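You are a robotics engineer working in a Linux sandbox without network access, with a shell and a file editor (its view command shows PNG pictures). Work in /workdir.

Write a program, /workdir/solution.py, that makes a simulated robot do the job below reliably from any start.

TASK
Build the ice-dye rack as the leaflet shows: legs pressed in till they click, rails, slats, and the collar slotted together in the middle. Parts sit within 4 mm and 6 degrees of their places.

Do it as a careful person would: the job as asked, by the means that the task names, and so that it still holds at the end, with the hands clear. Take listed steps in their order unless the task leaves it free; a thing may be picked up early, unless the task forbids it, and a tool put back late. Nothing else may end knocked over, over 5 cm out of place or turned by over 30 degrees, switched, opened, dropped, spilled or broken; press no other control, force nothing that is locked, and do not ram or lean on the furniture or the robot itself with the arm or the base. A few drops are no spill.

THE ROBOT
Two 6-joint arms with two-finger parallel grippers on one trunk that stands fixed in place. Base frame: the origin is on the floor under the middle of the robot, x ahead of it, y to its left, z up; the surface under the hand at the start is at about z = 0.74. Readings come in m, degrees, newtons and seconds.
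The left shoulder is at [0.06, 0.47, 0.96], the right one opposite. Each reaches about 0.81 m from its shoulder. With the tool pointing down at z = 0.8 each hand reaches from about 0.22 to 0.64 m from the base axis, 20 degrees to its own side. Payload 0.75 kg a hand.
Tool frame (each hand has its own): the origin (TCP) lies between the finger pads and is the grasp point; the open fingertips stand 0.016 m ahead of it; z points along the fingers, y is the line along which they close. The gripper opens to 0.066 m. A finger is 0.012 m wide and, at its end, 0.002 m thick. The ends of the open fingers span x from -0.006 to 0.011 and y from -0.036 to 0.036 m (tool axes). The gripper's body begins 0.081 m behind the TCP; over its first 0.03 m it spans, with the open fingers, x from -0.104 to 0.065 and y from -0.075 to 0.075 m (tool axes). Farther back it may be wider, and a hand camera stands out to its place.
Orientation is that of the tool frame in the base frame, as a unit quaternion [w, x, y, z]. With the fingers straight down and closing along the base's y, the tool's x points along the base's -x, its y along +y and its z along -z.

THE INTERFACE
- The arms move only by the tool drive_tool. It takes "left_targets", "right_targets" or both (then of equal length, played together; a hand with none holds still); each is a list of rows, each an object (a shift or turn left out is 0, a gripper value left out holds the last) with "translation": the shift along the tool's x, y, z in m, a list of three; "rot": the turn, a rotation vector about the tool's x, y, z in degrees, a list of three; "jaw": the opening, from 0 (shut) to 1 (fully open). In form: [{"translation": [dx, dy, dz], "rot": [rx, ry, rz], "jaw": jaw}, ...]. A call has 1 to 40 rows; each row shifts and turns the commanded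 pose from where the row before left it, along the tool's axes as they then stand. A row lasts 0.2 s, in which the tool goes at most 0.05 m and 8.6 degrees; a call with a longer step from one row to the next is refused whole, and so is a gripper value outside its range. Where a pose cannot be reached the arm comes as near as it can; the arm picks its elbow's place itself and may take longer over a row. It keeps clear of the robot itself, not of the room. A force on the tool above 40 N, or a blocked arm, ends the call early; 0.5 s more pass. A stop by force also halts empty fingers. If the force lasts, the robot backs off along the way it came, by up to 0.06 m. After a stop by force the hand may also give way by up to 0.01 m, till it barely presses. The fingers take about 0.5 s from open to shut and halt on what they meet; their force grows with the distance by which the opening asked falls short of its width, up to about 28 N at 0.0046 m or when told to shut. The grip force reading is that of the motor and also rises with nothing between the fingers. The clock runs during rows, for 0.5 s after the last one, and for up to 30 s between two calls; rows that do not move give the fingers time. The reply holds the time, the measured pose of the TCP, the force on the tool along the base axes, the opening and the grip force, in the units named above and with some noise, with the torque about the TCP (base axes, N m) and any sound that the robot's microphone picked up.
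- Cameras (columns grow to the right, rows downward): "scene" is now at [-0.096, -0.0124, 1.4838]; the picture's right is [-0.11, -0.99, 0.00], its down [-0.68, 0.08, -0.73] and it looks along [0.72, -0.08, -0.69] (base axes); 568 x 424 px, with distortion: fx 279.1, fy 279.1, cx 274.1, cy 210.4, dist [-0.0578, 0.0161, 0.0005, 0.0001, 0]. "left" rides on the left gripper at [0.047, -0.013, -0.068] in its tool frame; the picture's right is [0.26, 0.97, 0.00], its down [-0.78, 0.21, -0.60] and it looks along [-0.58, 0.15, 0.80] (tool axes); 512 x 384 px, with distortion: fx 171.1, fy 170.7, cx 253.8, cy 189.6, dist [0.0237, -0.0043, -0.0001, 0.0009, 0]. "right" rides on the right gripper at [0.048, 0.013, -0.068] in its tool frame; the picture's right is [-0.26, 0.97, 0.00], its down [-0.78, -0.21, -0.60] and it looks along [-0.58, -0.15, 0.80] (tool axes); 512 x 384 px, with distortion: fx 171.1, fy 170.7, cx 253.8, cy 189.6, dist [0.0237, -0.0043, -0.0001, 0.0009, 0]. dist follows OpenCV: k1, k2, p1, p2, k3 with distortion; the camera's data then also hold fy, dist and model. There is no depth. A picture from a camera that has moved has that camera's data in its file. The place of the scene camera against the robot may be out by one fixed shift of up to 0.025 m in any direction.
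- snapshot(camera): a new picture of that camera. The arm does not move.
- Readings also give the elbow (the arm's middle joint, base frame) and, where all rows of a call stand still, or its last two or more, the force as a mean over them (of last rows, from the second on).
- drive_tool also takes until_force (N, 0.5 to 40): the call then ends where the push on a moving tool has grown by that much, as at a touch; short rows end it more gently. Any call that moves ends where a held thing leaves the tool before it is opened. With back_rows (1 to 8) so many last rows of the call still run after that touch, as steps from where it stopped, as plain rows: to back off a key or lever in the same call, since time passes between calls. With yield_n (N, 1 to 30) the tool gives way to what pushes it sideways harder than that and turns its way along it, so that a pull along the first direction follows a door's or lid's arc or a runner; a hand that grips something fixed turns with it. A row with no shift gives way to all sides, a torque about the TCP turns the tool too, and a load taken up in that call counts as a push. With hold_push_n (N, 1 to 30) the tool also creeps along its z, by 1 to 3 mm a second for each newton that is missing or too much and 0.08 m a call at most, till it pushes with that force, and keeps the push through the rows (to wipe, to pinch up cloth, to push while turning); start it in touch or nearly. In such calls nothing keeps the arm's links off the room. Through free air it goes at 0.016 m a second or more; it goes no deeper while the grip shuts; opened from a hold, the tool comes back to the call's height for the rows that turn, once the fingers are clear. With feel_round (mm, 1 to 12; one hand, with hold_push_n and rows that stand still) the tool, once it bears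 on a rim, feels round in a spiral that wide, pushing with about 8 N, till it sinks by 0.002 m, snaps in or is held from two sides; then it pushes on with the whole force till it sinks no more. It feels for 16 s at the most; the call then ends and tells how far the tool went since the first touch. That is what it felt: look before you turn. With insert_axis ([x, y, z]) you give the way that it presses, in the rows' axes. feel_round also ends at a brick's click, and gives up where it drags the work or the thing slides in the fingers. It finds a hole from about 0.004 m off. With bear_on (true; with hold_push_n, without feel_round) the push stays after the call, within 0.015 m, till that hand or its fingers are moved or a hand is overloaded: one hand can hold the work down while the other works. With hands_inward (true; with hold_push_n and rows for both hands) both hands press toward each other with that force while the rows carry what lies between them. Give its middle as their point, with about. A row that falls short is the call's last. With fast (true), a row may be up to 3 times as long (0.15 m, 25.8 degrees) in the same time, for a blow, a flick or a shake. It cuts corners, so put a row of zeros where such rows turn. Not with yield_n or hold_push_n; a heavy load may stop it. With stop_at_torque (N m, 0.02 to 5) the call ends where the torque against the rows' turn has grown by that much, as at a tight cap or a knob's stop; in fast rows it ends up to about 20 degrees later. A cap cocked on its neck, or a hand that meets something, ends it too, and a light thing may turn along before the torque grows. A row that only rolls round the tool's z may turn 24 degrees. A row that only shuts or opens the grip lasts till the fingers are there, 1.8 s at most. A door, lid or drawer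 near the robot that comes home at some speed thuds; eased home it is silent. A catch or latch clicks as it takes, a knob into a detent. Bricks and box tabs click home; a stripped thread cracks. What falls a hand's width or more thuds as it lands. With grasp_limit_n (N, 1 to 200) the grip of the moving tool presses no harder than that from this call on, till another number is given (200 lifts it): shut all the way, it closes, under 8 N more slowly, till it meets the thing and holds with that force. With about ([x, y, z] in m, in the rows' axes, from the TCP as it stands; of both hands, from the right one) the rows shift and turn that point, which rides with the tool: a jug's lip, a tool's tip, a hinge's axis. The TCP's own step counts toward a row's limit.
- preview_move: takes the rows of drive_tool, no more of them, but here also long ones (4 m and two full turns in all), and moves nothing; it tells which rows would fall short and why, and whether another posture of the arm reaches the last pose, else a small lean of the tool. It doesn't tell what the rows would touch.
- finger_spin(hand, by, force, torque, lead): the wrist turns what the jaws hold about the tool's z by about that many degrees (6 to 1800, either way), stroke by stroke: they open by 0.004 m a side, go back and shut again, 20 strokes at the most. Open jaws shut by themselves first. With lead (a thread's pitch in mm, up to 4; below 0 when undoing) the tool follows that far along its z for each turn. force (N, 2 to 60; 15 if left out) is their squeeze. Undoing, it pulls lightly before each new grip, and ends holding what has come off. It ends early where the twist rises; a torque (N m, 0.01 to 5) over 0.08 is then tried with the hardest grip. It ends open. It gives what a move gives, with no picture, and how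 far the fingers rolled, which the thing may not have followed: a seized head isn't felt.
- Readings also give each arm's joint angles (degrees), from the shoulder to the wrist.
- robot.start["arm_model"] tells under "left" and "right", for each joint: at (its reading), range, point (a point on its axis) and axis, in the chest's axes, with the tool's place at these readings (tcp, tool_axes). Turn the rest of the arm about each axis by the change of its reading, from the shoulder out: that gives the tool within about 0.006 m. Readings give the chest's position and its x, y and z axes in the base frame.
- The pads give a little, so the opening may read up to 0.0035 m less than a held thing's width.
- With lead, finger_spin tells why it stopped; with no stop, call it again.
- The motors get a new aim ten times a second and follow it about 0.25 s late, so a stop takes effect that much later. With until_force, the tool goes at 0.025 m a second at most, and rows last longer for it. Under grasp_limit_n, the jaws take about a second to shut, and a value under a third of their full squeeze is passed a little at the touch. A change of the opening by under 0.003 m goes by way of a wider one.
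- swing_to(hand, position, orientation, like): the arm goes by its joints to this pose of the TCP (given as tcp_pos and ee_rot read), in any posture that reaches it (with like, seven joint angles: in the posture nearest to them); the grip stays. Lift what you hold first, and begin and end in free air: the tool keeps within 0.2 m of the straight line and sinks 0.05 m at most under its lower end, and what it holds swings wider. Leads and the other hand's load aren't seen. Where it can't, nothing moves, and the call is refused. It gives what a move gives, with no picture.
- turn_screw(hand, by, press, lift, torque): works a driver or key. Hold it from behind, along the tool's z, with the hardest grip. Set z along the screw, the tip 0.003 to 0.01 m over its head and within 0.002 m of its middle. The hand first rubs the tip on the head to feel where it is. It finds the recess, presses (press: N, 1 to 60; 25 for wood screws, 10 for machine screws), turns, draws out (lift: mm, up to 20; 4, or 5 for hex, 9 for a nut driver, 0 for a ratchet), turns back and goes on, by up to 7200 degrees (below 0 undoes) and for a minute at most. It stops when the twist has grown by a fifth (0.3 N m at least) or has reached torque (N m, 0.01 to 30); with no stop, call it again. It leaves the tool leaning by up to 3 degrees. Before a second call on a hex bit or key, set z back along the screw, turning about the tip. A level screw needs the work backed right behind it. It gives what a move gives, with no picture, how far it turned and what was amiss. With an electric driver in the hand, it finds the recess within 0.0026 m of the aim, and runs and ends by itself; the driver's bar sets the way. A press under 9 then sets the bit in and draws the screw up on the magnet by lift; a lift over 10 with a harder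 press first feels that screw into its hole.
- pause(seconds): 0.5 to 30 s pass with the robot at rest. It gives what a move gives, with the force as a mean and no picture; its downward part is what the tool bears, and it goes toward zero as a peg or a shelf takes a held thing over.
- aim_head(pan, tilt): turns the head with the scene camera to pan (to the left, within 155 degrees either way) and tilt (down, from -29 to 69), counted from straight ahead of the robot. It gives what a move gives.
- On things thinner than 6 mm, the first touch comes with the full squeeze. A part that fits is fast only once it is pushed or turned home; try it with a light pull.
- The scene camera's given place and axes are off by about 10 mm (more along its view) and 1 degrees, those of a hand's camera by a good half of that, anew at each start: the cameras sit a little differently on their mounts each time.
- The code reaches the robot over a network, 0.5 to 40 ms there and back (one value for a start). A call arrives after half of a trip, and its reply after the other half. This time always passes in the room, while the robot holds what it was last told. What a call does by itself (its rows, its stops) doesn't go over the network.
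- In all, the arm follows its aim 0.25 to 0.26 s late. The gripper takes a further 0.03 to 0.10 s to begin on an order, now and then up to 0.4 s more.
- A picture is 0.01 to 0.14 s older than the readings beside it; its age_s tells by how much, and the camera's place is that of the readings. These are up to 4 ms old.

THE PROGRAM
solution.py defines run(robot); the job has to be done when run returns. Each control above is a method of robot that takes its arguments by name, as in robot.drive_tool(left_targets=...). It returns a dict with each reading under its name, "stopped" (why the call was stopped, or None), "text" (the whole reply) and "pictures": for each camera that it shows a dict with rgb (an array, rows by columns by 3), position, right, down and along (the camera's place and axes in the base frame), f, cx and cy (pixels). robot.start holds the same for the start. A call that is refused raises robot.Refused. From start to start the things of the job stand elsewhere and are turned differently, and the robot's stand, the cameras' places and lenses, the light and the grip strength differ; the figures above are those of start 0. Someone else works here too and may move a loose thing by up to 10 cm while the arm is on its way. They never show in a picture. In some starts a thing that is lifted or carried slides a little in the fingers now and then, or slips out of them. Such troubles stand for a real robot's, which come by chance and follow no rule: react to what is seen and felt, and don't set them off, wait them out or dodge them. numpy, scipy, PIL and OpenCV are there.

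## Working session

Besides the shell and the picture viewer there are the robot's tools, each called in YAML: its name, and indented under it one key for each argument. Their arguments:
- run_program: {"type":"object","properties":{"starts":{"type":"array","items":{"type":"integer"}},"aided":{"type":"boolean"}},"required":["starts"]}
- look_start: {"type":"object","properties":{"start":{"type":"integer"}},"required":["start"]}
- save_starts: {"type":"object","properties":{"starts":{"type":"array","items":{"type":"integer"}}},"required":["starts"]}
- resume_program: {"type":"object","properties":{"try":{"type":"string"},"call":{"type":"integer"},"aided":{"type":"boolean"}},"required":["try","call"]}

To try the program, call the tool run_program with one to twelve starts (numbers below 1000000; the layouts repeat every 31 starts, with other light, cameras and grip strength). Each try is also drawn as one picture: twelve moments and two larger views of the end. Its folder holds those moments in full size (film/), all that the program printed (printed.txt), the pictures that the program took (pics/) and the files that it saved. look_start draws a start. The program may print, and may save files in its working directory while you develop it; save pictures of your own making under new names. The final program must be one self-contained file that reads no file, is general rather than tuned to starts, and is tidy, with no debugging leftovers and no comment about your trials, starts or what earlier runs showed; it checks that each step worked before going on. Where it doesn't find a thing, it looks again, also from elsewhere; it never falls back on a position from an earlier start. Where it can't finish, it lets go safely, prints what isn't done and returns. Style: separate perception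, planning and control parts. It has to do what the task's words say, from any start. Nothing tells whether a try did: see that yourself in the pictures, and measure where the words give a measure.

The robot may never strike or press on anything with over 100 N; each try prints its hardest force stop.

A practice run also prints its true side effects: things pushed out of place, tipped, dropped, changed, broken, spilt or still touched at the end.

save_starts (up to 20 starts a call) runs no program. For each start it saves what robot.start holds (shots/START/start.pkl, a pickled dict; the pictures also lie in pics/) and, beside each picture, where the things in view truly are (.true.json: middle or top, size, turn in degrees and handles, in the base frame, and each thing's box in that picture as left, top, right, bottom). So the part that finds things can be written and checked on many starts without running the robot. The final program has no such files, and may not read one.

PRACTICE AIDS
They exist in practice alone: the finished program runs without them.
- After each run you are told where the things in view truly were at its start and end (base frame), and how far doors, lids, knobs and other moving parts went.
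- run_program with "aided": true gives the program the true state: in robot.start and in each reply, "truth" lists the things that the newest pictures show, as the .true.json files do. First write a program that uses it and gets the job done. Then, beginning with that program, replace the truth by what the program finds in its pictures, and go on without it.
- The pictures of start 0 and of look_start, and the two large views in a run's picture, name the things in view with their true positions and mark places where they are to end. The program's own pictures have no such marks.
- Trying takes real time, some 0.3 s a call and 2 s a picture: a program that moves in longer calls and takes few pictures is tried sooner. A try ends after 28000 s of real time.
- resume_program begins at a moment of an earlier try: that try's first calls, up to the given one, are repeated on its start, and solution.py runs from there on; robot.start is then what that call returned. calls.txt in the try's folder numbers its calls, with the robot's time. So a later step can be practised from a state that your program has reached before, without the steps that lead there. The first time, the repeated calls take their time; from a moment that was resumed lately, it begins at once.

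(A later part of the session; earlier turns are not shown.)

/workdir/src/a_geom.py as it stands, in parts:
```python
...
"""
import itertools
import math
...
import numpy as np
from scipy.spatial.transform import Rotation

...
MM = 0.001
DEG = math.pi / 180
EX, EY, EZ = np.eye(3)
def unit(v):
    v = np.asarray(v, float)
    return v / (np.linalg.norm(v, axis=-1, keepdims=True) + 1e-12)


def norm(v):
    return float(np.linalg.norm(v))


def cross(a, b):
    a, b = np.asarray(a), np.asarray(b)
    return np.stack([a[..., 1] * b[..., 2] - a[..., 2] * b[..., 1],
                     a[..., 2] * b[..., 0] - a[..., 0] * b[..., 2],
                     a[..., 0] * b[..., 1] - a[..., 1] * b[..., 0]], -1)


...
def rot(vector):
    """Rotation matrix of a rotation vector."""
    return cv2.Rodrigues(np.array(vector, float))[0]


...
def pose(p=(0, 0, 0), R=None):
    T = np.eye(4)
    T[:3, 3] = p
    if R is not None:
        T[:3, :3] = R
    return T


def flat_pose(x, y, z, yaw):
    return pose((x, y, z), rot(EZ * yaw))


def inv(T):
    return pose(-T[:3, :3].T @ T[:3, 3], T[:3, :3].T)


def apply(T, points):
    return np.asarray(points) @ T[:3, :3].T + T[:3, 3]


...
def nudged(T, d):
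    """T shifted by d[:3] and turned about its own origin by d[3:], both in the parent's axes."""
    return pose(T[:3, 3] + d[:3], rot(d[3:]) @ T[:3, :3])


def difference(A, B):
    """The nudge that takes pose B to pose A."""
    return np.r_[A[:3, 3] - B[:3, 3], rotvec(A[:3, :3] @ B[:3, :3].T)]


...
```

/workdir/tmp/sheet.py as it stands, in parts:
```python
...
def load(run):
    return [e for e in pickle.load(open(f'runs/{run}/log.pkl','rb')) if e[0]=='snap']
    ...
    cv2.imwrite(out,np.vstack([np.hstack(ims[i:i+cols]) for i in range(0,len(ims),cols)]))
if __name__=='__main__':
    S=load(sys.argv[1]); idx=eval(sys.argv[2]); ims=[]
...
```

```bash
cd /workdir; sed -i 's/^from scipy.spatial.transform import Rotation/from scipy.spatial import ConvexHull\nfrom scipy.spatial.transform import Rotation/' src/a_geom.py
cat > src/b_shapes.py <<'E'


# ======================================================================================
# Part models: sharp edges to find in pictures, convex solids for hiding and for collisions
# ======================================================================================
class Shape:
    """A part in its own frame: origin in the middle of its box, x along it, z up as built."""
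    SPACING = 1.5 * MM

    def __init__(self, colour, size):
        self.colour = colour
        self.half = np.array(size) * MM / 2
        self.samples, self.tubes, self.hulls = [], [], []

    def line(self, a, b, n1, n2, w1, w2, convex=True, weight=1.0):
        """An edge between faces with normals n1, n2, which extend from it by the vectors w1, w2."""
        a, b = np.array(a) * MM, np.array(b) * MM
        count = max(1, round(norm(b - a) / self.SPACING))
        for share in (np.arange(count) + 0.5) / count:
            self.samples.append(np.r_[a + (b - a) * share, (b - a) / count, n1, n2,
                                      np.array(w1) * MM, np.array(w2) * MM, convex, weight])

    def circle(self, centre, radius, face1, face2, convex=True, weight=1.0):
        """A round edge about z; each face is (radial and axial normal, radial and axial extent)."""
        count = max(16, round(2 * math.pi * radius * MM / self.SPACING * 1.5))
        for angle in np.arange(count) * 2 * math.pi / count:
            out = np.array([math.cos(angle), math.sin(angle), 0])
            n1, w1, n2, w2 = [out * r + EZ * z for r, z in np.reshape(face1 + face2, (4, 2))]
            self.samples.append(np.r_[(np.array(centre) + out * radius) * MM,
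                                      cross(EZ, out) * 2 * math.pi * radius * MM / count,
                                      unit(n1), unit(n2), w1 * MM, w2 * MM, convex, weight])

    def prism(self, profile, width):
        """The edges of a counter-clockwise (x, z) profile drawn out along y."""
        points = np.array([(x, 0, z) for x, z in profile], float)
        sides = np.roll(points, -1, 0) - points
        normals = unit(cross(EY, sides))
        for i, (a, side, n) in enumerate(zip(points, sides, normals)):
            for y in (EY, -EY):
                self.line(a + y * width / 2, a + side + y * width / 2, y, n, -n * 9, -y * width)
            self.line(a - EY * width / 2, a + EY * width / 2, normals[i - 1], n, -sides[i - 1], side,
                      convex=side @ normals[i - 1] < 0)

    def slab(self, profile, width):
        self.hulls.append(np.array([(x, y, z) for x, z in profile for y in (-width / 2, width / 2)]) * MM)

    def box(self, low, high):
        self.hulls.append(np.array(list(itertools.product(*zip(low, high)))) * MM)

    def tube(self, x, y, z0, r0, z1, r1):
        self.tubes.append(np.array([x, y, z0, r0, z1, r1]) * MM)
        angles = np.arange(10) * math.pi / 5
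        self.hulls.append(np.array([(x + r * math.cos(a), y + r * math.sin(a), z)
                                    for z, r in ((z0, r0), (z1, r1)) for a in angles]) * MM)

    def finish(self):
        table = np.array(self.samples).reshape(-1, 20)
        self.point, self.along, self.n1, self.n2, self.w1, self.w2 = np.split(table[:, :18], 6, axis=1)
        self.convex, self.weight = table[:, 18] > 0, table[:, 19]
        self.corners = np.array(list(itertools.product((-1, 1), repeat=3))) * self.half
        planes = [np.unique(ConvexHull(h).equations.round(5), axis=0) for h in self.hulls]
        most = max(len(p) for p in planes)
        self.planes = np.array([np.vstack([p] + [p[:1]] * (most - len(p))) for p in planes])
        return self

    def clearance(self, points):
        """Roughly the distance of points (own frame) from the part; negative inside."""
        return (self.planes[..., :3] @ points.T + self.planes[..., 3:]).max(1).min(0)

    def hides(self, eye, points, grow=-0.4 * MM):
        """Which points (own frame) the part covers when seen from eye."""
        start = (self.planes[..., :3] @ eye + self.planes[..., 3] - grow)[..., None]
        rate = self.planes[..., :3] @ (points - eye).T
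        t = -start / np.where(np.abs(rate) < 1e-9, 1e-9, rate)
        enter = np.maximum(np.where(rate < 0, t, 0).max(1), 0)
        return (enter < np.where(rate >= 0, t, 1).min(1).clip(None, 1)).any(0)

    def outline(self, eye):
        """Edge samples that face the eye: point, step along, step inward, is-silhouette, weight, face extents."""
        sight = eye - self.point
        front1, front2 = (sight * self.n1).sum(1) > 0, (sight * self.n2).sum(1) > 0
        keep = np.where(self.convex, front1 | front2, front1 & front2)
        near = np.where(front1[:, None], self.w1, self.w2)
        far = np.where(front1[:, None], self.w2, self.w1)
        inward = np.where((front1 != front2)[:, None], -(self.n1 + self.n2), near)
        rows = [np.c_[self.point, self.along, unit(inward), front1 != front2, self.weight, near, far][keep]]
        for x, y, z0, r0, z1, r1 in self.tubes:
            offset = eye[:2] - (x, y)
            slope = (r1 - r0) / (z1 - z0)
            cosine = (r0 + slope * (eye[2] - z0)) / max(norm(offset), 1e-6)
            if abs(cosine) > 0.9:
                continue
            count = max(2, round((z1 - z0) / self.SPACING))
            share = ((np.arange(count) + 0.5) / count)[:, None]
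            for side in (-1, 1):
                angle = math.atan2(offset[1], offset[0]) + side * math.acos(cosine)
                out = np.array([math.cos(angle), math.sin(angle), 0])
                a, b = np.array([x, y, z0]) + out * r0, np.array([x, y, z1]) + out * r1
                rest = np.r_[(b - a) / count, -out, 1, 1, -out * 2 * r0, -out * 2 * r0]
                rows.append(np.c_[a + (b - a) * share, np.tile(rest, (count, 1))])
        return np.vstack(rows)


def tooth(x0, x1, z0, z1, chamfer):
    """A chamfered tooth's profile from its right foot to its left foot."""
    return [(x1, z0), (x1, z1 - chamfer), (x1 - chamfer, z1), (x0 + chamfer, z1), (x0, z1 - chamfer), (x0, z0)]


def make_rail(hole=108.0, bore=4.5, base=12.0, pitch=36.0, notch=13.5, last=10.0, chamfer=2.5):
    shape = Shape('green', (236, 18, 22))
    floor = base - 11
    spans = [(2 * pitch + notch / 2, 2 * pitch + notch / 2 + last)]
    spans += [(k * pitch + notch / 2, (k + 1) * pitch - notch / 2) for k in (1, 0)]
    spans += [(-b, -a) for a, b in reversed(spans)]
    teeth = [tooth(a, b, floor, 11, chamfer) for a, b in spans]
    shape.prism([(-118, -11), (118, -11), (118, floor)] + sum(teeth, []) + [(-118, floor)], 18)
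    shape.box((-118, -9, -11), (118, 9, floor))
    for profile in teeth:
        shape.slab([(x, z - 2 * (z == floor)) for x, z in profile], 18)
    for x in (-hole, hole):
        shape.circle((x, 0, floor), bore, (0, 1, 4, 0), (-1, 0, 0, -base))
        shape.circle((x, 0, -11), bore, (0, -1, 4, 0), (-1, 0, 0, base))
    return shape.finish()


def make_wall(colour, length, slot_at, slots_up, slot=12.0, depth=20.0, chamfer=2.5):
    shape = Shape(colour, (length, 10, 40))
    end, floor, up = length / 2, 20 - depth, 1 if slots_up else -1
    spans = [(slot_at + slot / 2, end), (slot / 2 - slot_at, slot_at - slot / 2), (-end, -slot_at - slot / 2)]
    teeth = [tooth(a, b, floor, 20, chamfer) for a, b in spans]
    shape.prism([(x * up, z * up) for x, z in [(-end, -20), (end, -20)] + sum(teeth, [])[1:-1]], 10)
    shape.slab([(x, z * up) for x in (-end, end) for z in (-20, floor)], 10)
    for profile in teeth:
        shape.slab([(x, (z - 2 * (z == floor)) * up) for x, z in profile], 10)
    return shape.finish()


def make_slat():
    shape = Shape('white', (180, 12, 12))
    shape.prism([(-90, -6), (90, -6), (90, 6), (-90, 6)], 12)
    shape.box((-90, -6, -6), (90, 6, 6))
    return shape.finish()


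def make_leg(body=52.0, peg=3.8, taper=2.5, tip=2.3, radius=9.0, foot=8.0, bevel=1.5):
    shape = Shape('dark', (18, 18, 65))
    low, shoulder, top = -32.5, body - 32.5, 32.5
    shape.tube(0, 0, low, foot, low + bevel, radius)
    shape.tube(0, 0, low + bevel, radius, shoulder, radius)
    shape.tube(0, 0, shoulder, peg, top - taper, peg)
    shape.tube(0, 0, top - taper, peg, top, tip)
    foot_cone, tip_cone = (bevel, foot - radius), (taper, peg - tip)
    shape.circle((0, 0, low), foot, (0, -1, -foot, 0), foot_cone + (radius - foot, bevel))
    shape.circle((0, 0, low + bevel), radius, (1, 0, 0, 40), foot_cone + (foot - radius, -bevel))
    shape.circle((0, 0, shoulder), radius, (0, 1, peg - radius, 0), (1, 0, 0, -40))
    shape.circle((0, 0, top - taper), peg, (1, 0, 0, -10), tip_cone + (tip - peg, taper))
    shape.circle((0, 0, top), tip, (0, 1, -2 * tip, 0), tip_cone + (peg - tip, -taper))
    return shape.finish()


def make_pan(sx=108.0, sy=72.0, outer=14.0, inner=9.5, top=24.0, floor=3.0, rim=18.0, wall=2.5,
             hx=135.0, hy=100.0, corner=16.0):
    shape = Shape('pan', (270, 200, 24))
    top, floor, rim = top - 12, floor - 12, rim - 12
    for x, y in itertools.product((-sx, sx), (-sy, sy)):
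        shape.tube(x, y, floor, outer, top, outer)
        shape.circle((x, y, top), outer, (0, 1, inner - outer, 0), (1, 0, 0, floor - top))
        shape.circle((x, y, top), inner, (0, 1, outer - inner, 0), (-1, 0, 0, floor - top))
    for out, reach, run, span in ((EX, hx, EY, hy), (-EX, hx, EY, hy), (EY, hy, EX, hx), (-EY, hy, EX, hx)):
        a, b = out * reach - run * (span - corner), out * reach + run * (span - corner)
        drop = EZ * (-12 - rim)
        shape.line(a + EZ * rim, b + EZ * rim, EZ, out, -out * wall, drop, weight=0.3)
        shape.line(a + EZ * rim - out * wall, b + EZ * rim - out * wall, EZ, -out, out * wall, drop, weight=0.3)
        shape.line(a - EZ * 12, b - EZ * 12, -EZ, out, -out * 20, -drop, weight=0.1)
        shape.box(a - run * corner * 0.7 - EZ * 12, b + run * corner * 0.7 - out * wall + EZ * rim)
    shape.box((4 - hx, 4 - hy, -12), (hx - 4, hy - 4, floor))
    return shape.finish()
E
cat > src/d_view.py <<'E'


# ======================================================================================
# Perception, part 1: one picture
# ======================================================================================
def ramp(value, low, high):
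    return np.clip((value - low) / (high - low), 0, 1)


def sample(image, uv):
    """Bilinear look-up of an image at pixel positions of any leading shape."""
    flat = np.asarray(uv, np.float32).reshape(-1, 2)
    rows = -(-max(len(flat), 1) // 1024)
    grid = np.zeros((rows * 1024, 2), np.float32)
    grid[:len(flat)] = flat
    values = cv2.remap(image, grid.reshape(rows, 1024, 2), None, cv2.INTER_LINEAR, borderMode=cv2.BORDER_REPLICATE)
    return values.reshape((-1,) + image.shape[2:])[:len(flat)].reshape(np.shape(uv)[:-1] + image.shape[2:])


class Picture:
    """A camera picture with its lens, and maps of how well each pixel matches the parts' colours."""

    def __init__(self, data):
        self.rgb = np.asarray(data['rgb'], np.float32)
        self.height, self.width = self.rgb.shape[:2]
        self.focal = np.array([data['f'], data.get('fy', data['f'])])
        self.centre = np.array([data['cx'], data['cy']])
        self.dist = np.array(data.get('dist', np.zeros(5)), float)
        axes = np.array([data['right'], data['down'], data['along']]).T
        self.given = pose(data['position'], Rotation.from_matrix(axes).as_matrix())
        self.smooth = cv2.GaussianBlur(self.rgb, (0, 0), 0.6)
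        self.maps, self.slopes = self._colour_maps(), {}

    def _colour_maps(self):
        logs = np.log(self.smooth + 10)
        coarse = logs[::4, ::4].reshape(-1, 3)
        tint = coarse - coarse[:, 1:2]
        plain = (coarse[:, 1] > math.log(70)) & (coarse.max(1) < math.log(255)) & (np.abs(tint).max(1) < 0.6)
        plain &= (tint[:, 0] > -0.1) & (tint[:, 2] < 0.1)
        if plain.sum() > 200:
            warmth = tint[:, 0] - tint[:, 2]
            logs = logs - np.median(tint[plain & (warmth <= np.percentile(warmth[plain], 45))], 0).astype(np.float32)
        r, g, b = np.moveaxis(logs, 2, 0)
        self.level = np.ascontiguousarray((r + g + b) / 3)
        self.neutral = ramp(np.maximum(np.maximum(r, g), b) - np.minimum(np.minimum(r, g), b), 0.42, 0.2)
        return {'green': ramp(g - np.maximum(r, b), 0.08, 0.3) * ramp(b - r, 0.42, 0.25),
                'blue': ramp(b - np.maximum(r, g), 0.1, 0.4),
                'orange': ramp(r - g, 0.2, 0.45) * ramp(r - b, 0.4, 0.7)}

    def project(self, points):
        """Pixels of points given in the camera's frame."""
        xy = points[..., :2] / np.maximum(points[..., 2:], 1e-3)
        x, y = xy[..., 0], xy[..., 1]
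        r2 = np.minimum(x * x + y * y, 4.0)
        k1, k2, p1, p2, k3 = self.dist
        radial = 1 + r2 * (k1 + r2 * (k2 + r2 * k3))
        bent = np.stack([x * radial + 2 * p1 * x * y + p2 * (r2 + 2 * x * x),
                         y * radial + 2 * p2 * x * y + p1 * (r2 + 2 * y * y)], -1)
        return bent * self.focal + self.centre

    def rays(self, uv):
        """Directions in the camera's frame, with z = 1, through pixels."""
        points = np.concatenate([(uv - self.centre) / self.focal, np.ones(np.shape(uv)[:-1] + (1,))], -1)
        for _ in range(5):
            points[..., :2] += (uv - self.project(points)) / self.focal
        return points

    def inside(self, uv, margin=4):
        return ((uv[..., 0] > margin) & (uv[..., 0] < self.width - 1 - margin)
                & (uv[..., 1] > margin) & (uv[..., 1] < self.height - 1 - margin))

    def slope(self, colour, blur):
        """A saturated gradient field that points into things of that colour (or toward the brighter side)."""
        key = (colour if colour in self.maps else 'level', blur)
        if key not in self.slopes:
            soft = cv2.GaussianBlur(self.maps.get(colour, self.level), (0, 0), blur)
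            field = np.dstack([cv2.Sobel(soft, cv2.CV_32F, *order, scale=1 / 8) for order in ((1, 0), (0, 1))])
            knee = (0.12 if colour in self.maps else 0.07) / math.hypot(blur, 0.9)
            self.slopes[key] = field / (np.linalg.norm(field, axis=2, keepdims=True) + np.float32(knee))
        return self.slopes[key]


class Edges:
    """The edge samples of one shape as a picture should show them."""

    def __init__(self, picture, shape, T, blockers=(), cover=None, spacing=1.5):
        """T is the shape's pose in the camera's frame; blockers are (shape, pose) pairs; cover masks the fingers."""
        self.picture, self.shape = picture, shape
        eye = inv(T)[:3, 3]
        table = shape.outline(eye)
        points = apply(T, table[:, :3])
        uv = picture.project(points)
        step = picture.project(points + table[:, 3:6] @ T[:3, :3].T) - uv
        length = np.linalg.norm(step, axis=1)
        normal = unit(step)[:, ::-1] * (1, -1)

        def across(vectors):
            return ((picture.project(points + 0.1 * vectors @ T[:3, :3].T) - uv) * normal).sum(1) * 10

        normal *= np.where(across(table[:, 6:9] * MM) > 0, -1, 1)[:, None]
        rim, near, far = table[:, 9] > 0, np.abs(across(table[:, 11:14])), np.abs(across(table[:, 14:17]))
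        keep = (points[:, 2] > 0.02) & (rim | (np.minimum(near, far) > 2.5))
        ticks = np.floor(np.cumsum(np.where(keep, np.minimum(length, spacing), 0)) / spacing + 0.5)
        keep &= np.diff(ticks, prepend=0) > 0
        keep[keep] = ~shape.hides(eye, table[keep, :3])
        self.possible = int((keep & rim).sum())
        keep &= picture.inside(uv)
        if cover is not None:
            keep[keep] = ~cover[uv[keep, 1].astype(int), uv[keep, 0].astype(int)]
        for other, placed in blockers:
            if keep.any():
                back = inv(placed)
                keep[keep] = ~other.hides(back[:3, 3], apply(back, points[keep]))
        self.local, self.uv, self.normal, self.rim = table[keep, :3], uv[keep], normal[keep], rim[keep]
        self.weight = table[keep, 10] * np.maximum(length[keep], spacing) / 1.5
        self.count = len(self.uv)

    def search(self, reach):
        """For each sample, the offset along its normal to the best edge within reach pixels, and its quality."""
        picture, colour = self.picture, self.shape.colour
        steps = np.arange(-2 * reach - 5, 2 * reach + 6) * 0.5
        line = self.uv[:, None] + self.normal[:, None] * steps[:, None]
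        side = self.normal[:, None, ::-1] * (0.8, -0.8)
        profile = (sample(picture.smooth, line - side) + sample(picture.smooth, line + side)) / 2
        change = profile[:, 2:] - profile[:, :-2]
        strength = np.linalg.norm(change, axis=2)[:, 3:-3]
        inner, outer = profile[:, :-10], profile[:, 10:]
        left, here, right = strength[:, :-2], strength[:, 1:-1], strength[:, 2:]
        noise = 2.0 + 0.02 * profile[:, 5:-5].mean(2)
        quality = here ** 2 / (here ** 2 + noise ** 2 * 2) * (here >= left) * (here > right)
        rim = self.rim[:, None]
        if colour in picture.maps:
            member = sample(picture.maps[colour], line)
            a, b = np.maximum(member[:, 1:-9], member[:, :-10]), member[:, 10:]
            quality *= np.where(rim, a * (1 - 0.7 * b), 0.6 * a * b)
        else:
            contrast = np.log((inner.mean(2) + 10) / (outer.mean(2) + 10))
            if colour == 'dark':
                quality *= np.where(rim, ramp(contrast, -0.05, -0.4), 0.3 * ramp(np.abs(contrast), 0.5, 0.3))
            else:
                plain = sample(picture.neutral, line)[:, :-10]
                quality *= plain * np.where(rim, 0.6 + 0.4 * ramp(contrast, -0.1, 0.1), 0.8)
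        offsets = steps[5:-5]
        best = (quality * np.exp(-0.5 * (offsets / (0.8 * reach)) ** 2)).argmax(1)
        rows = np.arange(self.count)
        l, c, r = left[rows, best], here[rows, best], right[rows, best]
        fine = 0.25 * (l - r) / np.minimum(l - 2 * c + r, -1e-6)
        return offsets[best] + fine.clip(-0.25, 0.25), quality[rows, best]

    def gradient(self, points):
        """How each sample's offset along its normal changes with its position in the camera's frame."""
        pull = self.normal * self.picture.focal / points[:, 2:]
        return np.c_[pull, -(pull * points[:, :2]).sum(1) / points[:, 2]]

    def agreement(self, uv, blur):
        """Per sample, how well the picture shows its edge at the pixels uv (any number of trials)."""
        along = -(sample(self.picture.slope(self.shape.colour, blur), uv) * self.normal.astype(np.float32)).sum(-1)
        if self.shape.colour == 'dark':
            along = -along
        elif self.shape.colour in ('white', 'pan'):
            along = np.maximum(along, -0.6 * along)
        return np.where(self.rim, along, 0) * self.picture.inside(uv, 1)
E
cat > tmp/off.py <<'E'
import sys,pickle,json,time
for f in ('a_geom','b_shapes','c_kin','d_view'): exec(open(f'/workdir/src/{f}.py').read())
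np.set_printoptions(precision=2,suppress=True,linewidth=200)
MAKE={'pan':make_pan,'rail':make_rail,'slat':make_slat,'leg':make_leg,
 'long':lambda slot_at=65.,**k:make_wall('blue',180,slot_at,True,**k),'short':lambda slot_at=45.,**k:make_wall('orange',136,slot_at,False,**k)}
KIND={'drip pan':'pan','notched rail':'rail','rack slat':'slat','rack leg':'leg','long collar wall':'long','short collar wall':'short'}
def truth_objs(tr):
    out=[]
    for t in tr:
        if t['name'] not in KIND: continue
        k=KIND[t['name']]; T=flat_pose(*t['centre'],(t['yaw']+(90 if k=='slat' else 0))*DEG)
        out.append([k,T,t['tilt']])
    return out
def draw(pic,items,flip=True,scale=2,box=None):
    im=cv2.resize(pic.rgb.astype(np.uint8)[:,:,::-1],None,fx=scale,fy=scale,interpolation=cv2.INTER_CUBIC).copy()
    for uv,col in items:
        for u in uv: cv2.circle(im,(int(round((u[0]+0.5)*scale*16-8)),int(round((u[1]+0.5)*scale*16-8))),10,col,-1,cv2.LINE_AA,4)
    if box: im=im[box[1]*scale:box[3]*scale,box[0]*scale:box[2]*scale]
    return im[::-1,::-1].copy() if flip else im
def grid(ims,cols,out='/workdir/tmp/a.png'):
    ims=list(ims); h=max(i.shape[0] for i in ims); w=max(i.shape[1] for i in ims)
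    ims=[np.pad(i,((0,h-i.shape[0]),(0,w-i.shape[1]),(0,0))) for i in ims]
    while len(ims)%cols: ims.append(ims[0]*0)
    cv2.imwrite(out,np.vstack([np.hstack(ims[i:i+cols]) for i in range(0,len(ims),cols)]))
def darkcover(pic):
    m=(pic.smooth.max(2)<62).astype(np.uint8)
    n,lab,st,_=cv2.connectedComponentsWithStats(cv2.morphologyEx(m,cv2.MORPH_OPEN,np.ones((5,5))))
    big=[i for i in range(1,n) if st[i,4]>6000]
    return cv2.dilate(np.isin(lab,big).astype(np.uint8),np.ones((9,9)))>0
E
cat > tmp/t1.py <<'E'
exec(open('/workdir/tmp/off.py').read())
L=pickle.load(open('runs/005_start13/log.pkl','rb'))
S=[e for e in L if e[0]=='snap']; objs=truth_objs(L[0][1]['truth']); SH={k:m() for k,m in MAKE.items()}
for o in objs:
    if o[2]==90: o[1]=o[1]@pose(R=rot(EX*-90*DEG))
ims=[]
for i in (1,6,13,19):
    pic=Picture(S[i][3]); C=inv(pic.given); cover=darkcover(pic); it=[]
    t=time.time()
    for k,T,_ in objs:
        e=Edges(pic,SH[k],C@T,cover=cover); it.append((e.uv[e.rim],(0,0,255))); it.append((e.uv[~e.rim],(0,255,255)))
        if e.count: e.search(4)
    print(time.time()-t)
    ims.append(cv2.resize(draw(pic,it),None,fx=0.75,fy=0.75,interpolation=cv2.INTER_AREA))
grid(ims,2)
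E
python3 tmp/t1.py
```

```text
0.019526243209838867
0.018375158309936523
0.018442392349243164
0.021628856658935547
```

View /workdir/tmp/a.png

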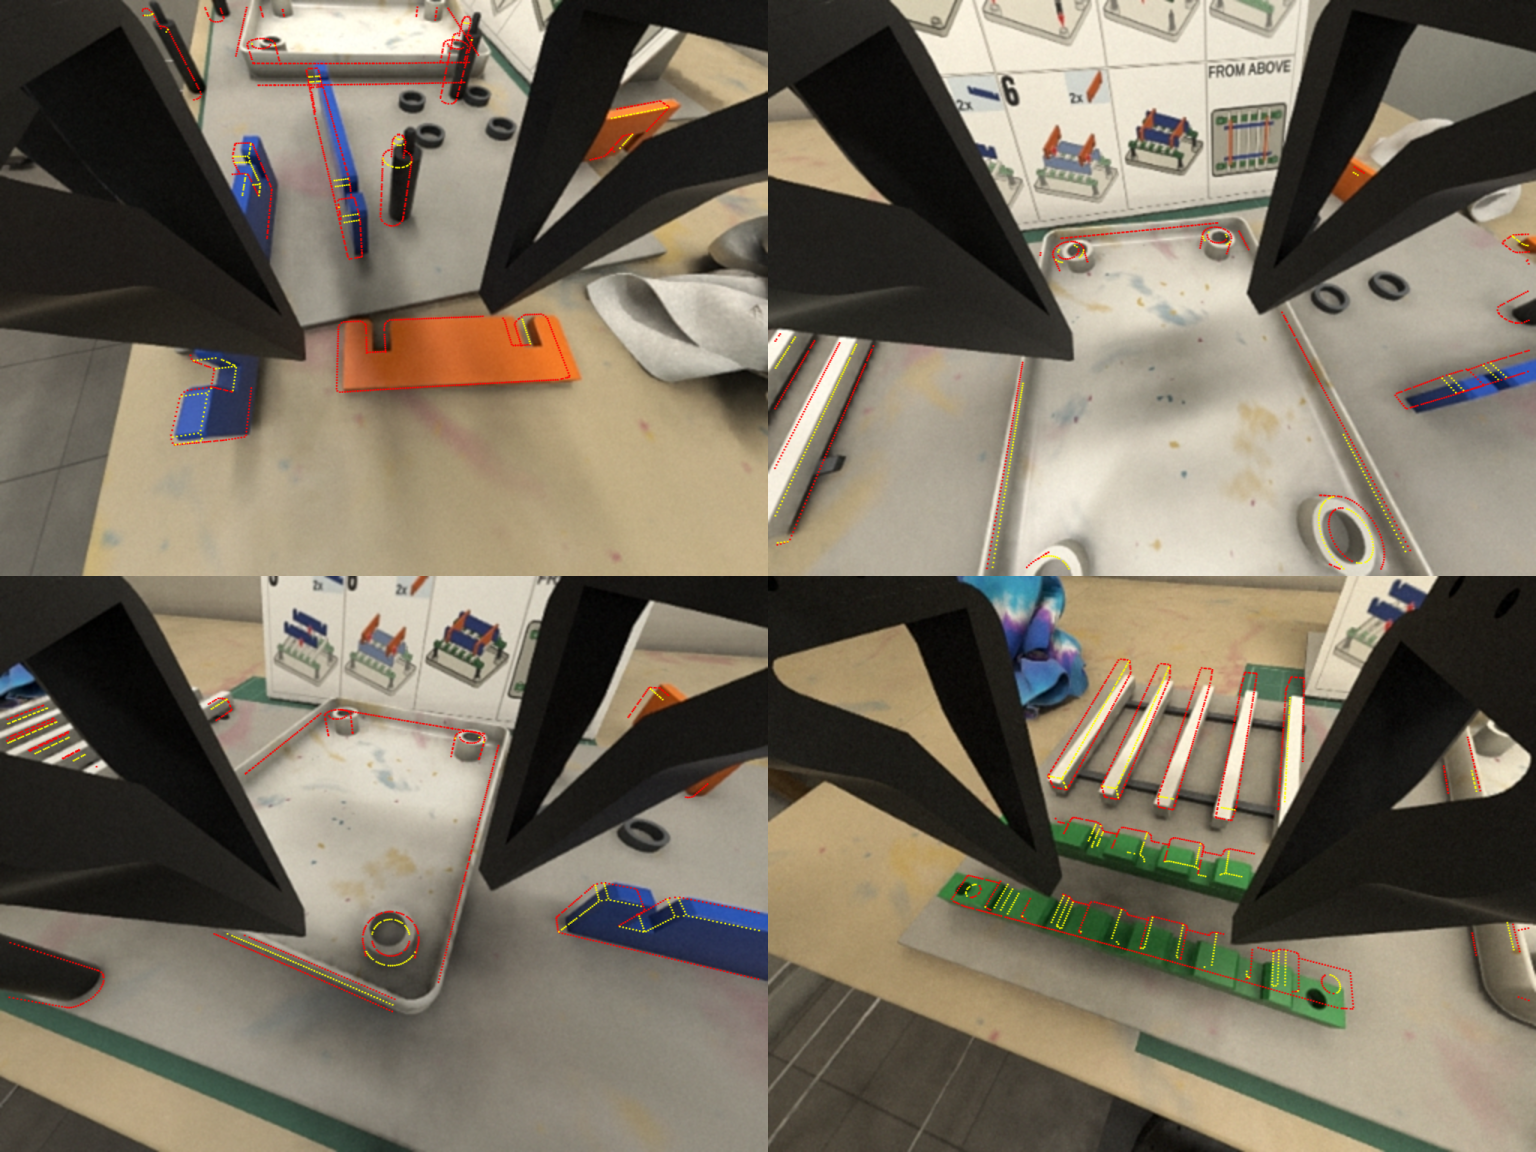

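```bash
cd /workdir; cat >> src/d_view.py <<'E'


def square_root(covariance):
    values, vectors = np.linalg.eigh(covariance)
    return vectors * np.sqrt(values.clip(0, None))


def image_motion(picture, camera, points, pivot):
    """Pixel motion (N, 2, 6) of points (camera frame) per nudge about pivot, given in the camera's parent frame."""
    depth = points[:, 2]
    rows = np.zeros((len(points), 2, 3))
    rows[:, 0, 0], rows[:, 1, 1] = picture.focal[0] / depth, picture.focal[1] / depth
    rows[:, :, 2] = -picture.focal * points[:, :2] / depth[:, None] ** 2
    rows = rows @ camera[:3, :3].T
    return np.concatenate([rows, cross((apply(camera, points) - pivot)[:, None], rows)], 2)


def best_overlay(edge_sets, motions, root, rng, trials=1500):
    """The likeliest displacement (a draw from root @ normal) that lays the silhouettes onto the picture's edges."""
    total = sum(e.rim.sum() for e in edge_sets)
    picks = [np.flatnonzero(e.rim)[::max(1, round(min(total / 260, e.rim.sum() / 25)))] for e in edge_sets]
    modes = [m[p] @ root for m, p in zip(motions, picks)]
    stacked = np.concatenate(modes).reshape(-1, root.shape[1])
    if len(stacked) < 16:
        return np.zeros(len(root))
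    _, size, basis = np.linalg.svd(stacked / math.sqrt(len(stacked) / 2), full_matrices=False)
    if size[0] < 0.8:
        return np.zeros(len(root))
    modes = [(m @ basis.T).astype(np.float32) for m in modes]
    parts = [e.subset(p) for e, p in zip(edge_sets, picks)]
    worth = sum(e.weight.clip(0, 1).sum() for e in parts)
    draws = rng.normal(size=(int(trials * min(1, size[0] * size[1] / 30 + 0.15)), len(size))) * 1.3
    draws[:, 3:] *= 0.3
    draws[0] = 0
    for blur, spread in ((3.0, 2.0), (2.0, 1.2), (1.2, 0.6), (1.0, 0.3), (0.8, 0)):
        score = -0.004 * (draws ** 2).sum(1)
        for e, m in zip(parts, modes):
            uv = e.uv.astype(np.float32) + (draws.astype(np.float32) @ m.reshape(-1, len(size)).T).reshape(len(draws), -1, 2)
            score += e.agreement(uv, blur) @ e.weight.clip(0, 1) / worth
        best = draws[np.argsort(-score)[:int(4 + 10 * spread)]]
        noise = rng.normal(size=(300 // len(best), len(best), len(size))) * np.minimum(spread / (size + 1e-9), 0.6)
        noise[0] = 0
        draws = (best + noise).reshape(-1, len(size))
    return root @ basis.T @ best[0]
E
python3 - <<'E'
s=open('/workdir/src/d_view.py').read()
s=s.replace('''    def search(self, reach):''','''    def subset(self, rows):
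        part = copy.copy(self)
        for name in ('local', 'uv', 'normal', 'rim', 'weight'):
            setattr(part, name, getattr(self, name)[rows])
        part.count = len(part.uv)
        return part

    def search(self, reach):''')
open('/workdir/src/d_view.py','w').write(s)
s=open('/workdir/src/a_geom.py').read()
s=s.replace('import itertools','import copy\nimport itertools')
open('/workdir/src/a_geom.py','w').write(s)
E
cat > tmp/ba.py <<'E'
exec(open('/workdir/tmp/off.py').read())
import inspect
from scipy.spatial import cKDTree
rng=np.random.default_rng(0)
def params0():
    P={k:{n:p.default for n,p in inspect.signature(MAKE[k]).parameters.items() if isinstance(p.default,float)} for k in MAKE}
    for k in('long','short'): P[k].update({n:p.default for n,p in inspect.signature(make_wall).parameters.items() if isinstance(p.default,float)})
    return P
class BA:
    def __init__(s,run,cams=('left','right'),P=None):
        L=pickle.load(open(f'/workdir/runs/{run}/log.pkl','rb')); s.start=L[0][1]
        s.S=[e for e in L if e[0]=='snap' and e[1] in cams]; s.objs=truth_objs(s.start['truth'])
        for o in s.objs:
            if o[2]==90: o[1]=o[1]@pose(R=rot(EX*-90*DEG))
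        s.obj0=[o[1].copy() for o in s.objs]
        s.P=P or params0(); s.P0=copy.deepcopy(s.P); s.build()
        s.pics=[Picture(e[3]) for e in s.S]; s.cov=[darkcover(p) for p in s.pics]; s.cam=[p.given.copy() for p in s.pics]
        s.bias={k:0. for k in MAKE}
    def build(s):
        s.SH={k:m(**{n:v+1e-4 for n,v in s.P[k].items()}) for k,m in MAKE.items()}
        s.DS={k:{n:MAKE[k](**{a:v+1e-4+(1e-4 if a==n else 0) for a,v in s.P[k].items()}) for n in s.P[k]} for k in MAKE}
    def edges(s,i,block=True):
        C=inv(s.cam[i]); out=[]; al=[(s.SH[o[0]],C@o[1]) for o in s.objs]
        for j,o in enumerate(s.objs):
            if np.linalg.norm(al[j][1][:3,3])>0.55: continue
            e=Edges(s.pics[i],*al[j],blockers=[a for a,b in zip(al,s.objs) if b is not o and norm(b[1][:3,3]-o[1][:3,3])<0.25] if block else (),cover=s.cov[i])
            if e.count>10: out.append((j,e))
        return out
    def coarse(s):
        for i in range(len(s.pics)):
            for sc in (1,0.3):
                E=s.edges(i,False); C=inv(s.cam[i])
                if not E: continue
                M=[-image_motion(s.pics[i],s.cam[i],apply(C@s.objs[j][1],e.local),s.cam[i][:3,3]) for j,e in E]
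                s.cam[i]=nudged(s.cam[i],best_overlay([e for _,e in E],M,sc*np.diag([.006]*3+[2.5*DEG]*3),rng,4000))
    def step(s,reach,shape=False,sig=0.6):
        nc,no=len(s.pics),len(s.objs); names=[(k,n) for k in MAKE for n in s.P[k]]; ks=list(MAKE)
        N=6*nc+6*no+len(names)+len(ks); H=np.zeros((N,N)); g=np.zeros(N); s.stat=[]
        def prior(a,d,sg): H[a:a+len(d),a:a+len(d)]+=np.diag(1/np.array(sg)**2); g[a:a+len(d)]+=np.array(d)/np.array(sg)**2
        for i in range(nc):
            prior(6*i,difference(s.pics[i].given,s.cam[i]),[.02]*3+[.1]*3); C=inv(s.cam[i]); rs=[]
            for j,e in s.edges(i):
                k,T,_=s.objs[j]; X=apply(C@T,e.local); r,q=e.search(reach); r=r-s.bias[k]*e.rim
                a=e.gradient(X)@s.cam[i][:3,:3].T; Xw=apply(T,e.local)
                J=[-a,-cross(Xw-s.cam[i][:3,3],a),a,cross(Xw-T[:3,3],a),e.rim[:,None]*1.]
                idx=list(range(6*i,6*i+6))+list(range(6*nc+6*j,6*nc+6*j+6))+[N-len(ks)+ks.index(k)]
                if shape:
                    eye=inv(C@T)[:3,3]; t0=s.SH[k].outline(eye)[:,:3]; ii=cKDTree(t0).query(e.local)[1]
                    for n in s.P[k]:
                        t1=s.DS[k][n].outline(eye)[:,:3]
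                        if len(t1)!=len(t0): continue
                        J.append((((t1-t0)[ii]/1e-4@T[:3,:3].T)*a).sum(1)[:,None]); idx.append(6*nc+6*no+names.index((k,n)))
                J=np.hstack(J); w=e.weight*q/(1+(r/sig)**2)**2/1.0
                H[np.ix_(idx,idx)]+=J.T@(J*w[:,None]); g[idx]+=J.T@(w*r); rs.append(np.abs(r)[q>0.3])
            rs=np.concatenate(rs) if rs else np.ones(1); s.stat.append((len(rs),round(float(np.median(rs)),2)))
        for j,o in enumerate(s.objs): prior(6*nc+6*j,difference(s.obj0[j],o[1]),[.0004,.0004,.0002]+([.002,.002,.008] if o[2] in(0,90) else [.1]*3))
        for m,(k,n) in enumerate(names): prior(6*nc+6*no+m,[s.P0[k][n]-s.P[k][n]],[2.])
        for m,k in enumerate(ks): prior(N-len(ks)+m,[-s.bias[k]],[.1])
        d=np.linalg.solve(H,g); s.sd=np.sqrt(np.diag(np.linalg.inv(H)))
        for i in range(nc): s.cam[i]=nudged(s.cam[i],d[6*i:6*i+6])
        for j in range(no): s.objs[j][1]=nudged(s.objs[j][1],d[6*nc+6*j:6*nc+6*j+6])
        for m,k in enumerate(ks): s.bias[k]+=d[N-len(ks)+m]
        if shape:
            for m,(k,n) in enumerate(names): s.P[k][n]+=d[6*nc+6*no+m]
            s.build()
        s.names=names; s.psd=s.sd[6*nc+6*no:]
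    def show(s,ids,cols=2,boxes=None,scale=2):
        ims=[]
        for n,i in enumerate(ids):
            it=[]
            for j,e in s.edges(i): it+= [(e.uv[e.rim],(0,0,255)),(e.uv[~e.rim],(0,255,255))]
            ims.append(draw(s.pics[i],it,scale=scale,box=boxes and boxes[n]))
        grid(ims,cols)
if __name__=='__main__':
    b=BA('005_start13'); t=time.time(); b.coarse(); print(time.time()-t)
    for reach,shape,sig in[(6,False,3),(5,False,2),(4,True,2),(4,True,2),(4,True,1.5),(3,True,1.2),(3,True,1),(3,True,1),(2,True,.7),(2,True,.7),(2,True,.7),(2,True,.7)]: b.step(reach,shape,sig)
    print(b.stat); print({k:round(float(v),2) for k,v in b.bias.items()})
    for k in MAKE: print(k,' '.join(f'{n}={b.P[k][n]:.2f}({b.psd[b.names.index((k,n))]:.2f})' for n in b.P[k]))
    for i in range(len(b.pics)):
        d=difference(b.cam[i],b.pics[i].given); print(i,b.S[i][1][0],d[:3]*1000,d[3:]/DEG)
    b.show([5,14],2,[(120,30,420,200),(120,30,420,260)],3)
    pickle.dump((b.cam,b.objs,b.P),open('tmp/ba13.pkl','wb'))
E
time python3 tmp/ba.py
```

```text
5.269068002700806
[(548, 0.17), (1412, 0.2), (601, 0.17), (881, 0.17), (1036, 0.13), (1013, 0.15), (944, 0.39), (1166, 0.23), (1872, 0.35), (831, 0.21), (1072, 0.39), (735, 0.24), (1478, 0.22), (1061, 0.26), (1060, 0.41), (1223, 0.27), (1176, 0.28), (1282, 0.16), (1359, 0.44), (1509, 0.17), (1378, 0.2), (1366, 0.2), (1236, 0.17), (2031, 0.18), (701, 0.61), (737, 0.35), (739, 0.38), (754, 0.37)]
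{'pan': -0.13, 'rail': -0.23, 'slat': -0.12, 'leg': -0.28, 'long': -0.2, 'short': -0.19}
pan sx=106.86(0.11) sy=71.25(0.08) outer=13.63(0.05) inner=9.27(0.06) top=23.58(0.22) floor=3.05(1.99) rim=22.42(0.22) wall=2.36(0.07) hx=134.82(0.13) hy=99.06(0.09) corner=15.73(1.95)
rail hole=105.05(0.14) bore=4.35(0.09) base=13.99(0.06) pitch=36.02(0.04) notch=12.85(0.11) last=13.67(0.15) chamfer=2.19(0.06)
slat 
leg body=52.66(0.15) peg=3.83(0.06) taper=1.81(0.42) tip=3.14(0.15) radius=8.91(0.04) foot=6.54(0.27) bevel=2.24(0.19)
long slot_at=66.09(0.05) slot=11.37(0.10) depth=20.37(0.12) chamfer=2.15(0.07)
short slot_at=45.97(0.09) slot=11.02(0.17) depth=19.97(0.17) chamfer=2.51(0.15)
0 r [ 1.68  3.65 -3.46] [0.12 0.37 0.74]
1 r [-4.25  0.29 -4.09] [ 0.11 -0.19  0.74]
2 r [ 3.17  2.84 -1.81] [-0.63  0.51  0.26]
3 r [ 3.11  1.39 -1.46] [-0.66  0.71  0.37]
4 r [ 1.52  2.35 -3.11] [0.24 0.47 0.75]
5 r [ 1.03  3.3  -2.01] [-0.59 -0.08  0.26]
6 r [ 1.46 -0.84 -3.39] [0.13 0.18 0.94]
7 r [-0.13  1.87 -3.82] [-0.16  0.29  0.97]
8 r [-4.22 -2.7   0.54] [-0.38 -0.14  0.78]
9 r [ 1.49  2.96 -2.31] [-0.62 -0.02  0.53]
10 r [ 5.    0.98 -3.41] [-0.71  0.35  0.15]
11 r [ 5.7  -1.72  0.3 ] [0.75 1.05 1.  ]
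12 r [-3.67 -2.25 -3.96] [ 0.39 -0.14  0.96]
13 r [ 0.36  2.89 -3.5 ] [-0.35  0.3   0.67]
14 r [ 2.13  2.56 -2.32] [-0.86  0.12  0.28]
15 r [ 0.76  0.44 -1.28] [0.46 0.43 1.12]
16 r [ 0.76  1.55 -1.49] [0.36 0.41 1.09]
17 r [ 1.82  3.19 -3.62] [-0.06  0.54  0.88]
18 r [5.22 4.2  0.19] [-0.04  1.42  1.03]
19 l [-1.   -9.62 -4.19] [ 0.48 -3.1   2.63]
20 l [ -4.71 -14.15   2.7 ] [-3.22 -1.32  0.81]
21 l [ -4.43 -13.63   2.72] [-3.14 -0.97  0.64]
22 l [-0.44 -8.71 -4.09] [ 0.86 -2.95  2.41]
23 l [-8.42 -7.71 -1.41] [-0.44 -2.08  2.17]
24 l [ -9.21 -11.07  12.96] [-1.7  -0.63  2.58]
25 l [-10.36  -6.95  -0.57] [-0.06 -0.12  2.56]
26 l [-10.28  -6.92  -0.62] [-0.06 -0.11  2.56]
27 l [-10.05  -6.59  -0.39] [-0.07 -0.09  2.57]
real	0m29.120s
user	0m34.611s
sys	0m1.197s
```

View /workdir/tmp/a.png

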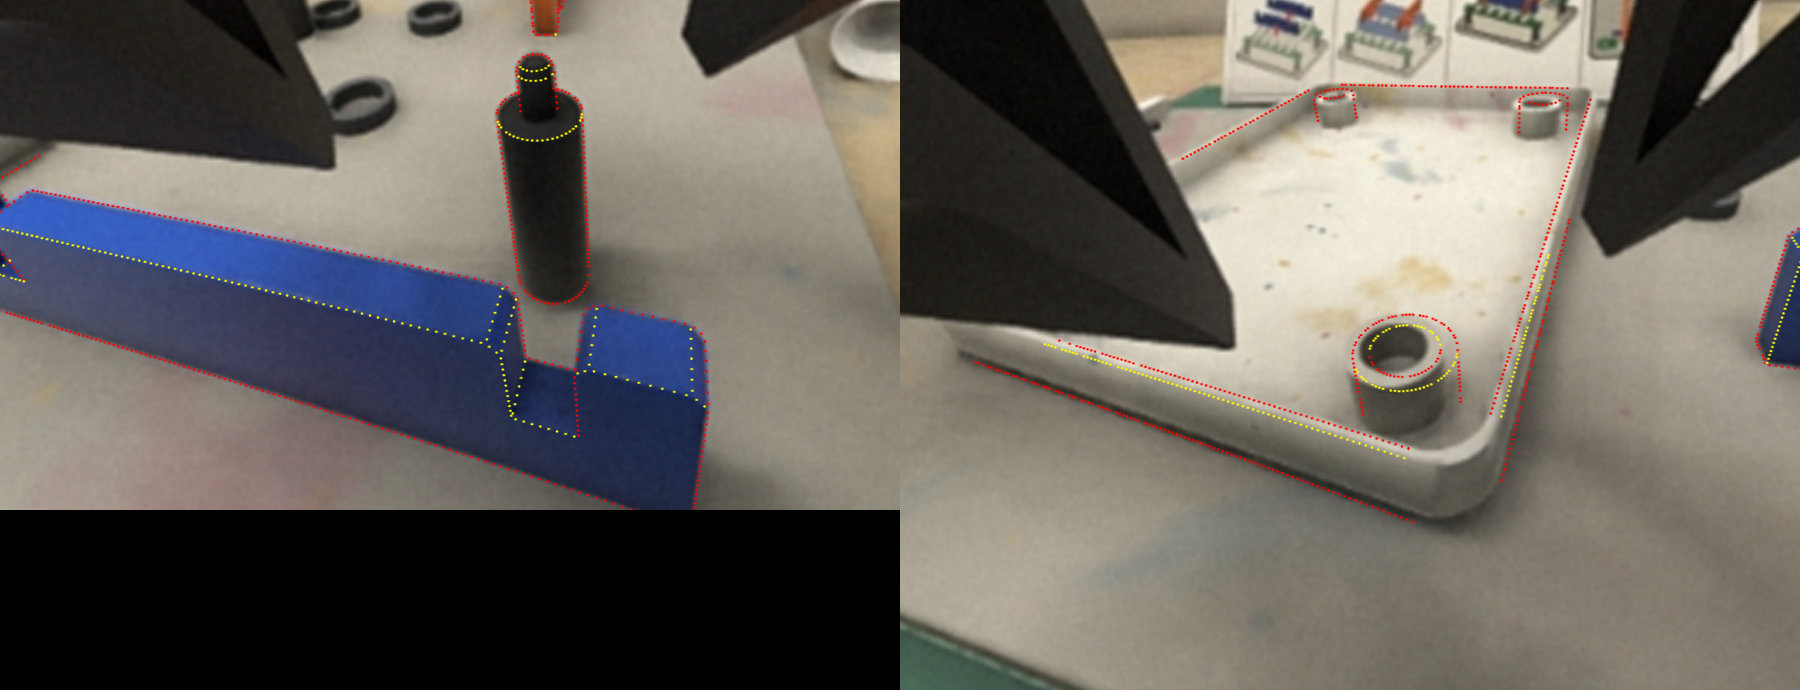

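```bash
cd /workdir; python3 - <<'E'
s=open('src/b_shapes.py').read()
s=s.replace('hole=108.0, bore=4.5, base=12.0, pitch=36.0, notch=13.5, last=10.0, chamfer=2.5','hole=105.0, bore=4.4, base=14.0, pitch=36.0, notch=12.8, last=13.6, chamfer=2.2')
s=s.replace('slot=12.0, depth=20.0, chamfer=2.5','slot=11.2, depth=20.3, chamfer=2.2')
s=s.replace('body=52.0, peg=3.8, taper=2.5, tip=2.3, radius=9.0, foot=8.0, bevel=1.5','body=53.0, peg=3.9, taper=2.0, tip=2.8, radius=9.0, foot=7.0, bevel=2.0')
s=s.replace('sx=108.0, sy=72.0, outer=14.0, inner=9.5, top=24.0, floor=3.0, rim=18.0','sx=105.0, sy=70.0, outer=13.6, inner=9.3, top=24.0, floor=3.0, rim=23.0')
open('src/b_shapes.py','w').write(s)
s=open('tmp/off.py').read()
s=s.replace('slot_at=65.','slot_at=66.').replace('slot_at=45.','slot_at=46.')
open('tmp/off.py','w').write(s)
E
sed -i 's/    b.show(\[5,14\].*/    b.show([14,8,6,13],2,[(160,40,400,200),(60,0,420,240),(60,0,420,240),(160,40,400,200)],3)/' tmp/ba.py; python3 tmp/ba.py | head -9
```

```text
4.9691550731658936
[(549, 0.17), (1403, 0.19), (598, 0.17), (894, 0.17), (1030, 0.14), (1018, 0.15), (1026, 0.16), (1213, 0.13), (1936, 0.18), (901, 0.23), (1197, 0.17), (891, 0.13), (1531, 0.21), (1086, 0.23), (1071, 0.21), (1252, 0.14), (1218, 0.13), (1290, 0.14), (1376, 0.14), (1506, 0.17), (1379, 0.2), (1361, 0.2), (1246, 0.16), (2036, 0.18), (783, 0.16), (741, 0.3), (746, 0.32), (764, 0.29)]
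{'pan': 0.05, 'rail': -0.24, 'slat': -0.14, 'leg': -0.29, 'long': -0.22, 'short': -0.21}
pan sx=104.92(0.08) sy=67.98(0.05) outer=13.45(0.03) inner=9.21(0.03) top=22.44(0.20) floor=2.99(1.99) rim=24.02(0.20) wall=2.34(0.05) hx=134.55(0.10) hy=99.69(0.08) corner=15.58(1.88)
rail hole=105.04(0.14) bore=4.34(0.09) base=14.00(0.06) pitch=36.02(0.04) notch=12.85(0.11) last=13.69(0.15) chamfer=2.19(0.06)
slat 
leg body=52.68(0.15) peg=3.83(0.06) taper=1.74(0.40) tip=3.13(0.15) radius=8.92(0.04) foot=6.74(0.23) bevel=2.31(0.18)
long slot_at=66.07(0.05) slot=11.26(0.10) depth=20.37(0.12) chamfer=2.22(0.06)
short slot_at=45.97(0.09) slot=10.99(0.17) depth=19.91(0.16) chamfer=2.49(0.14)
```

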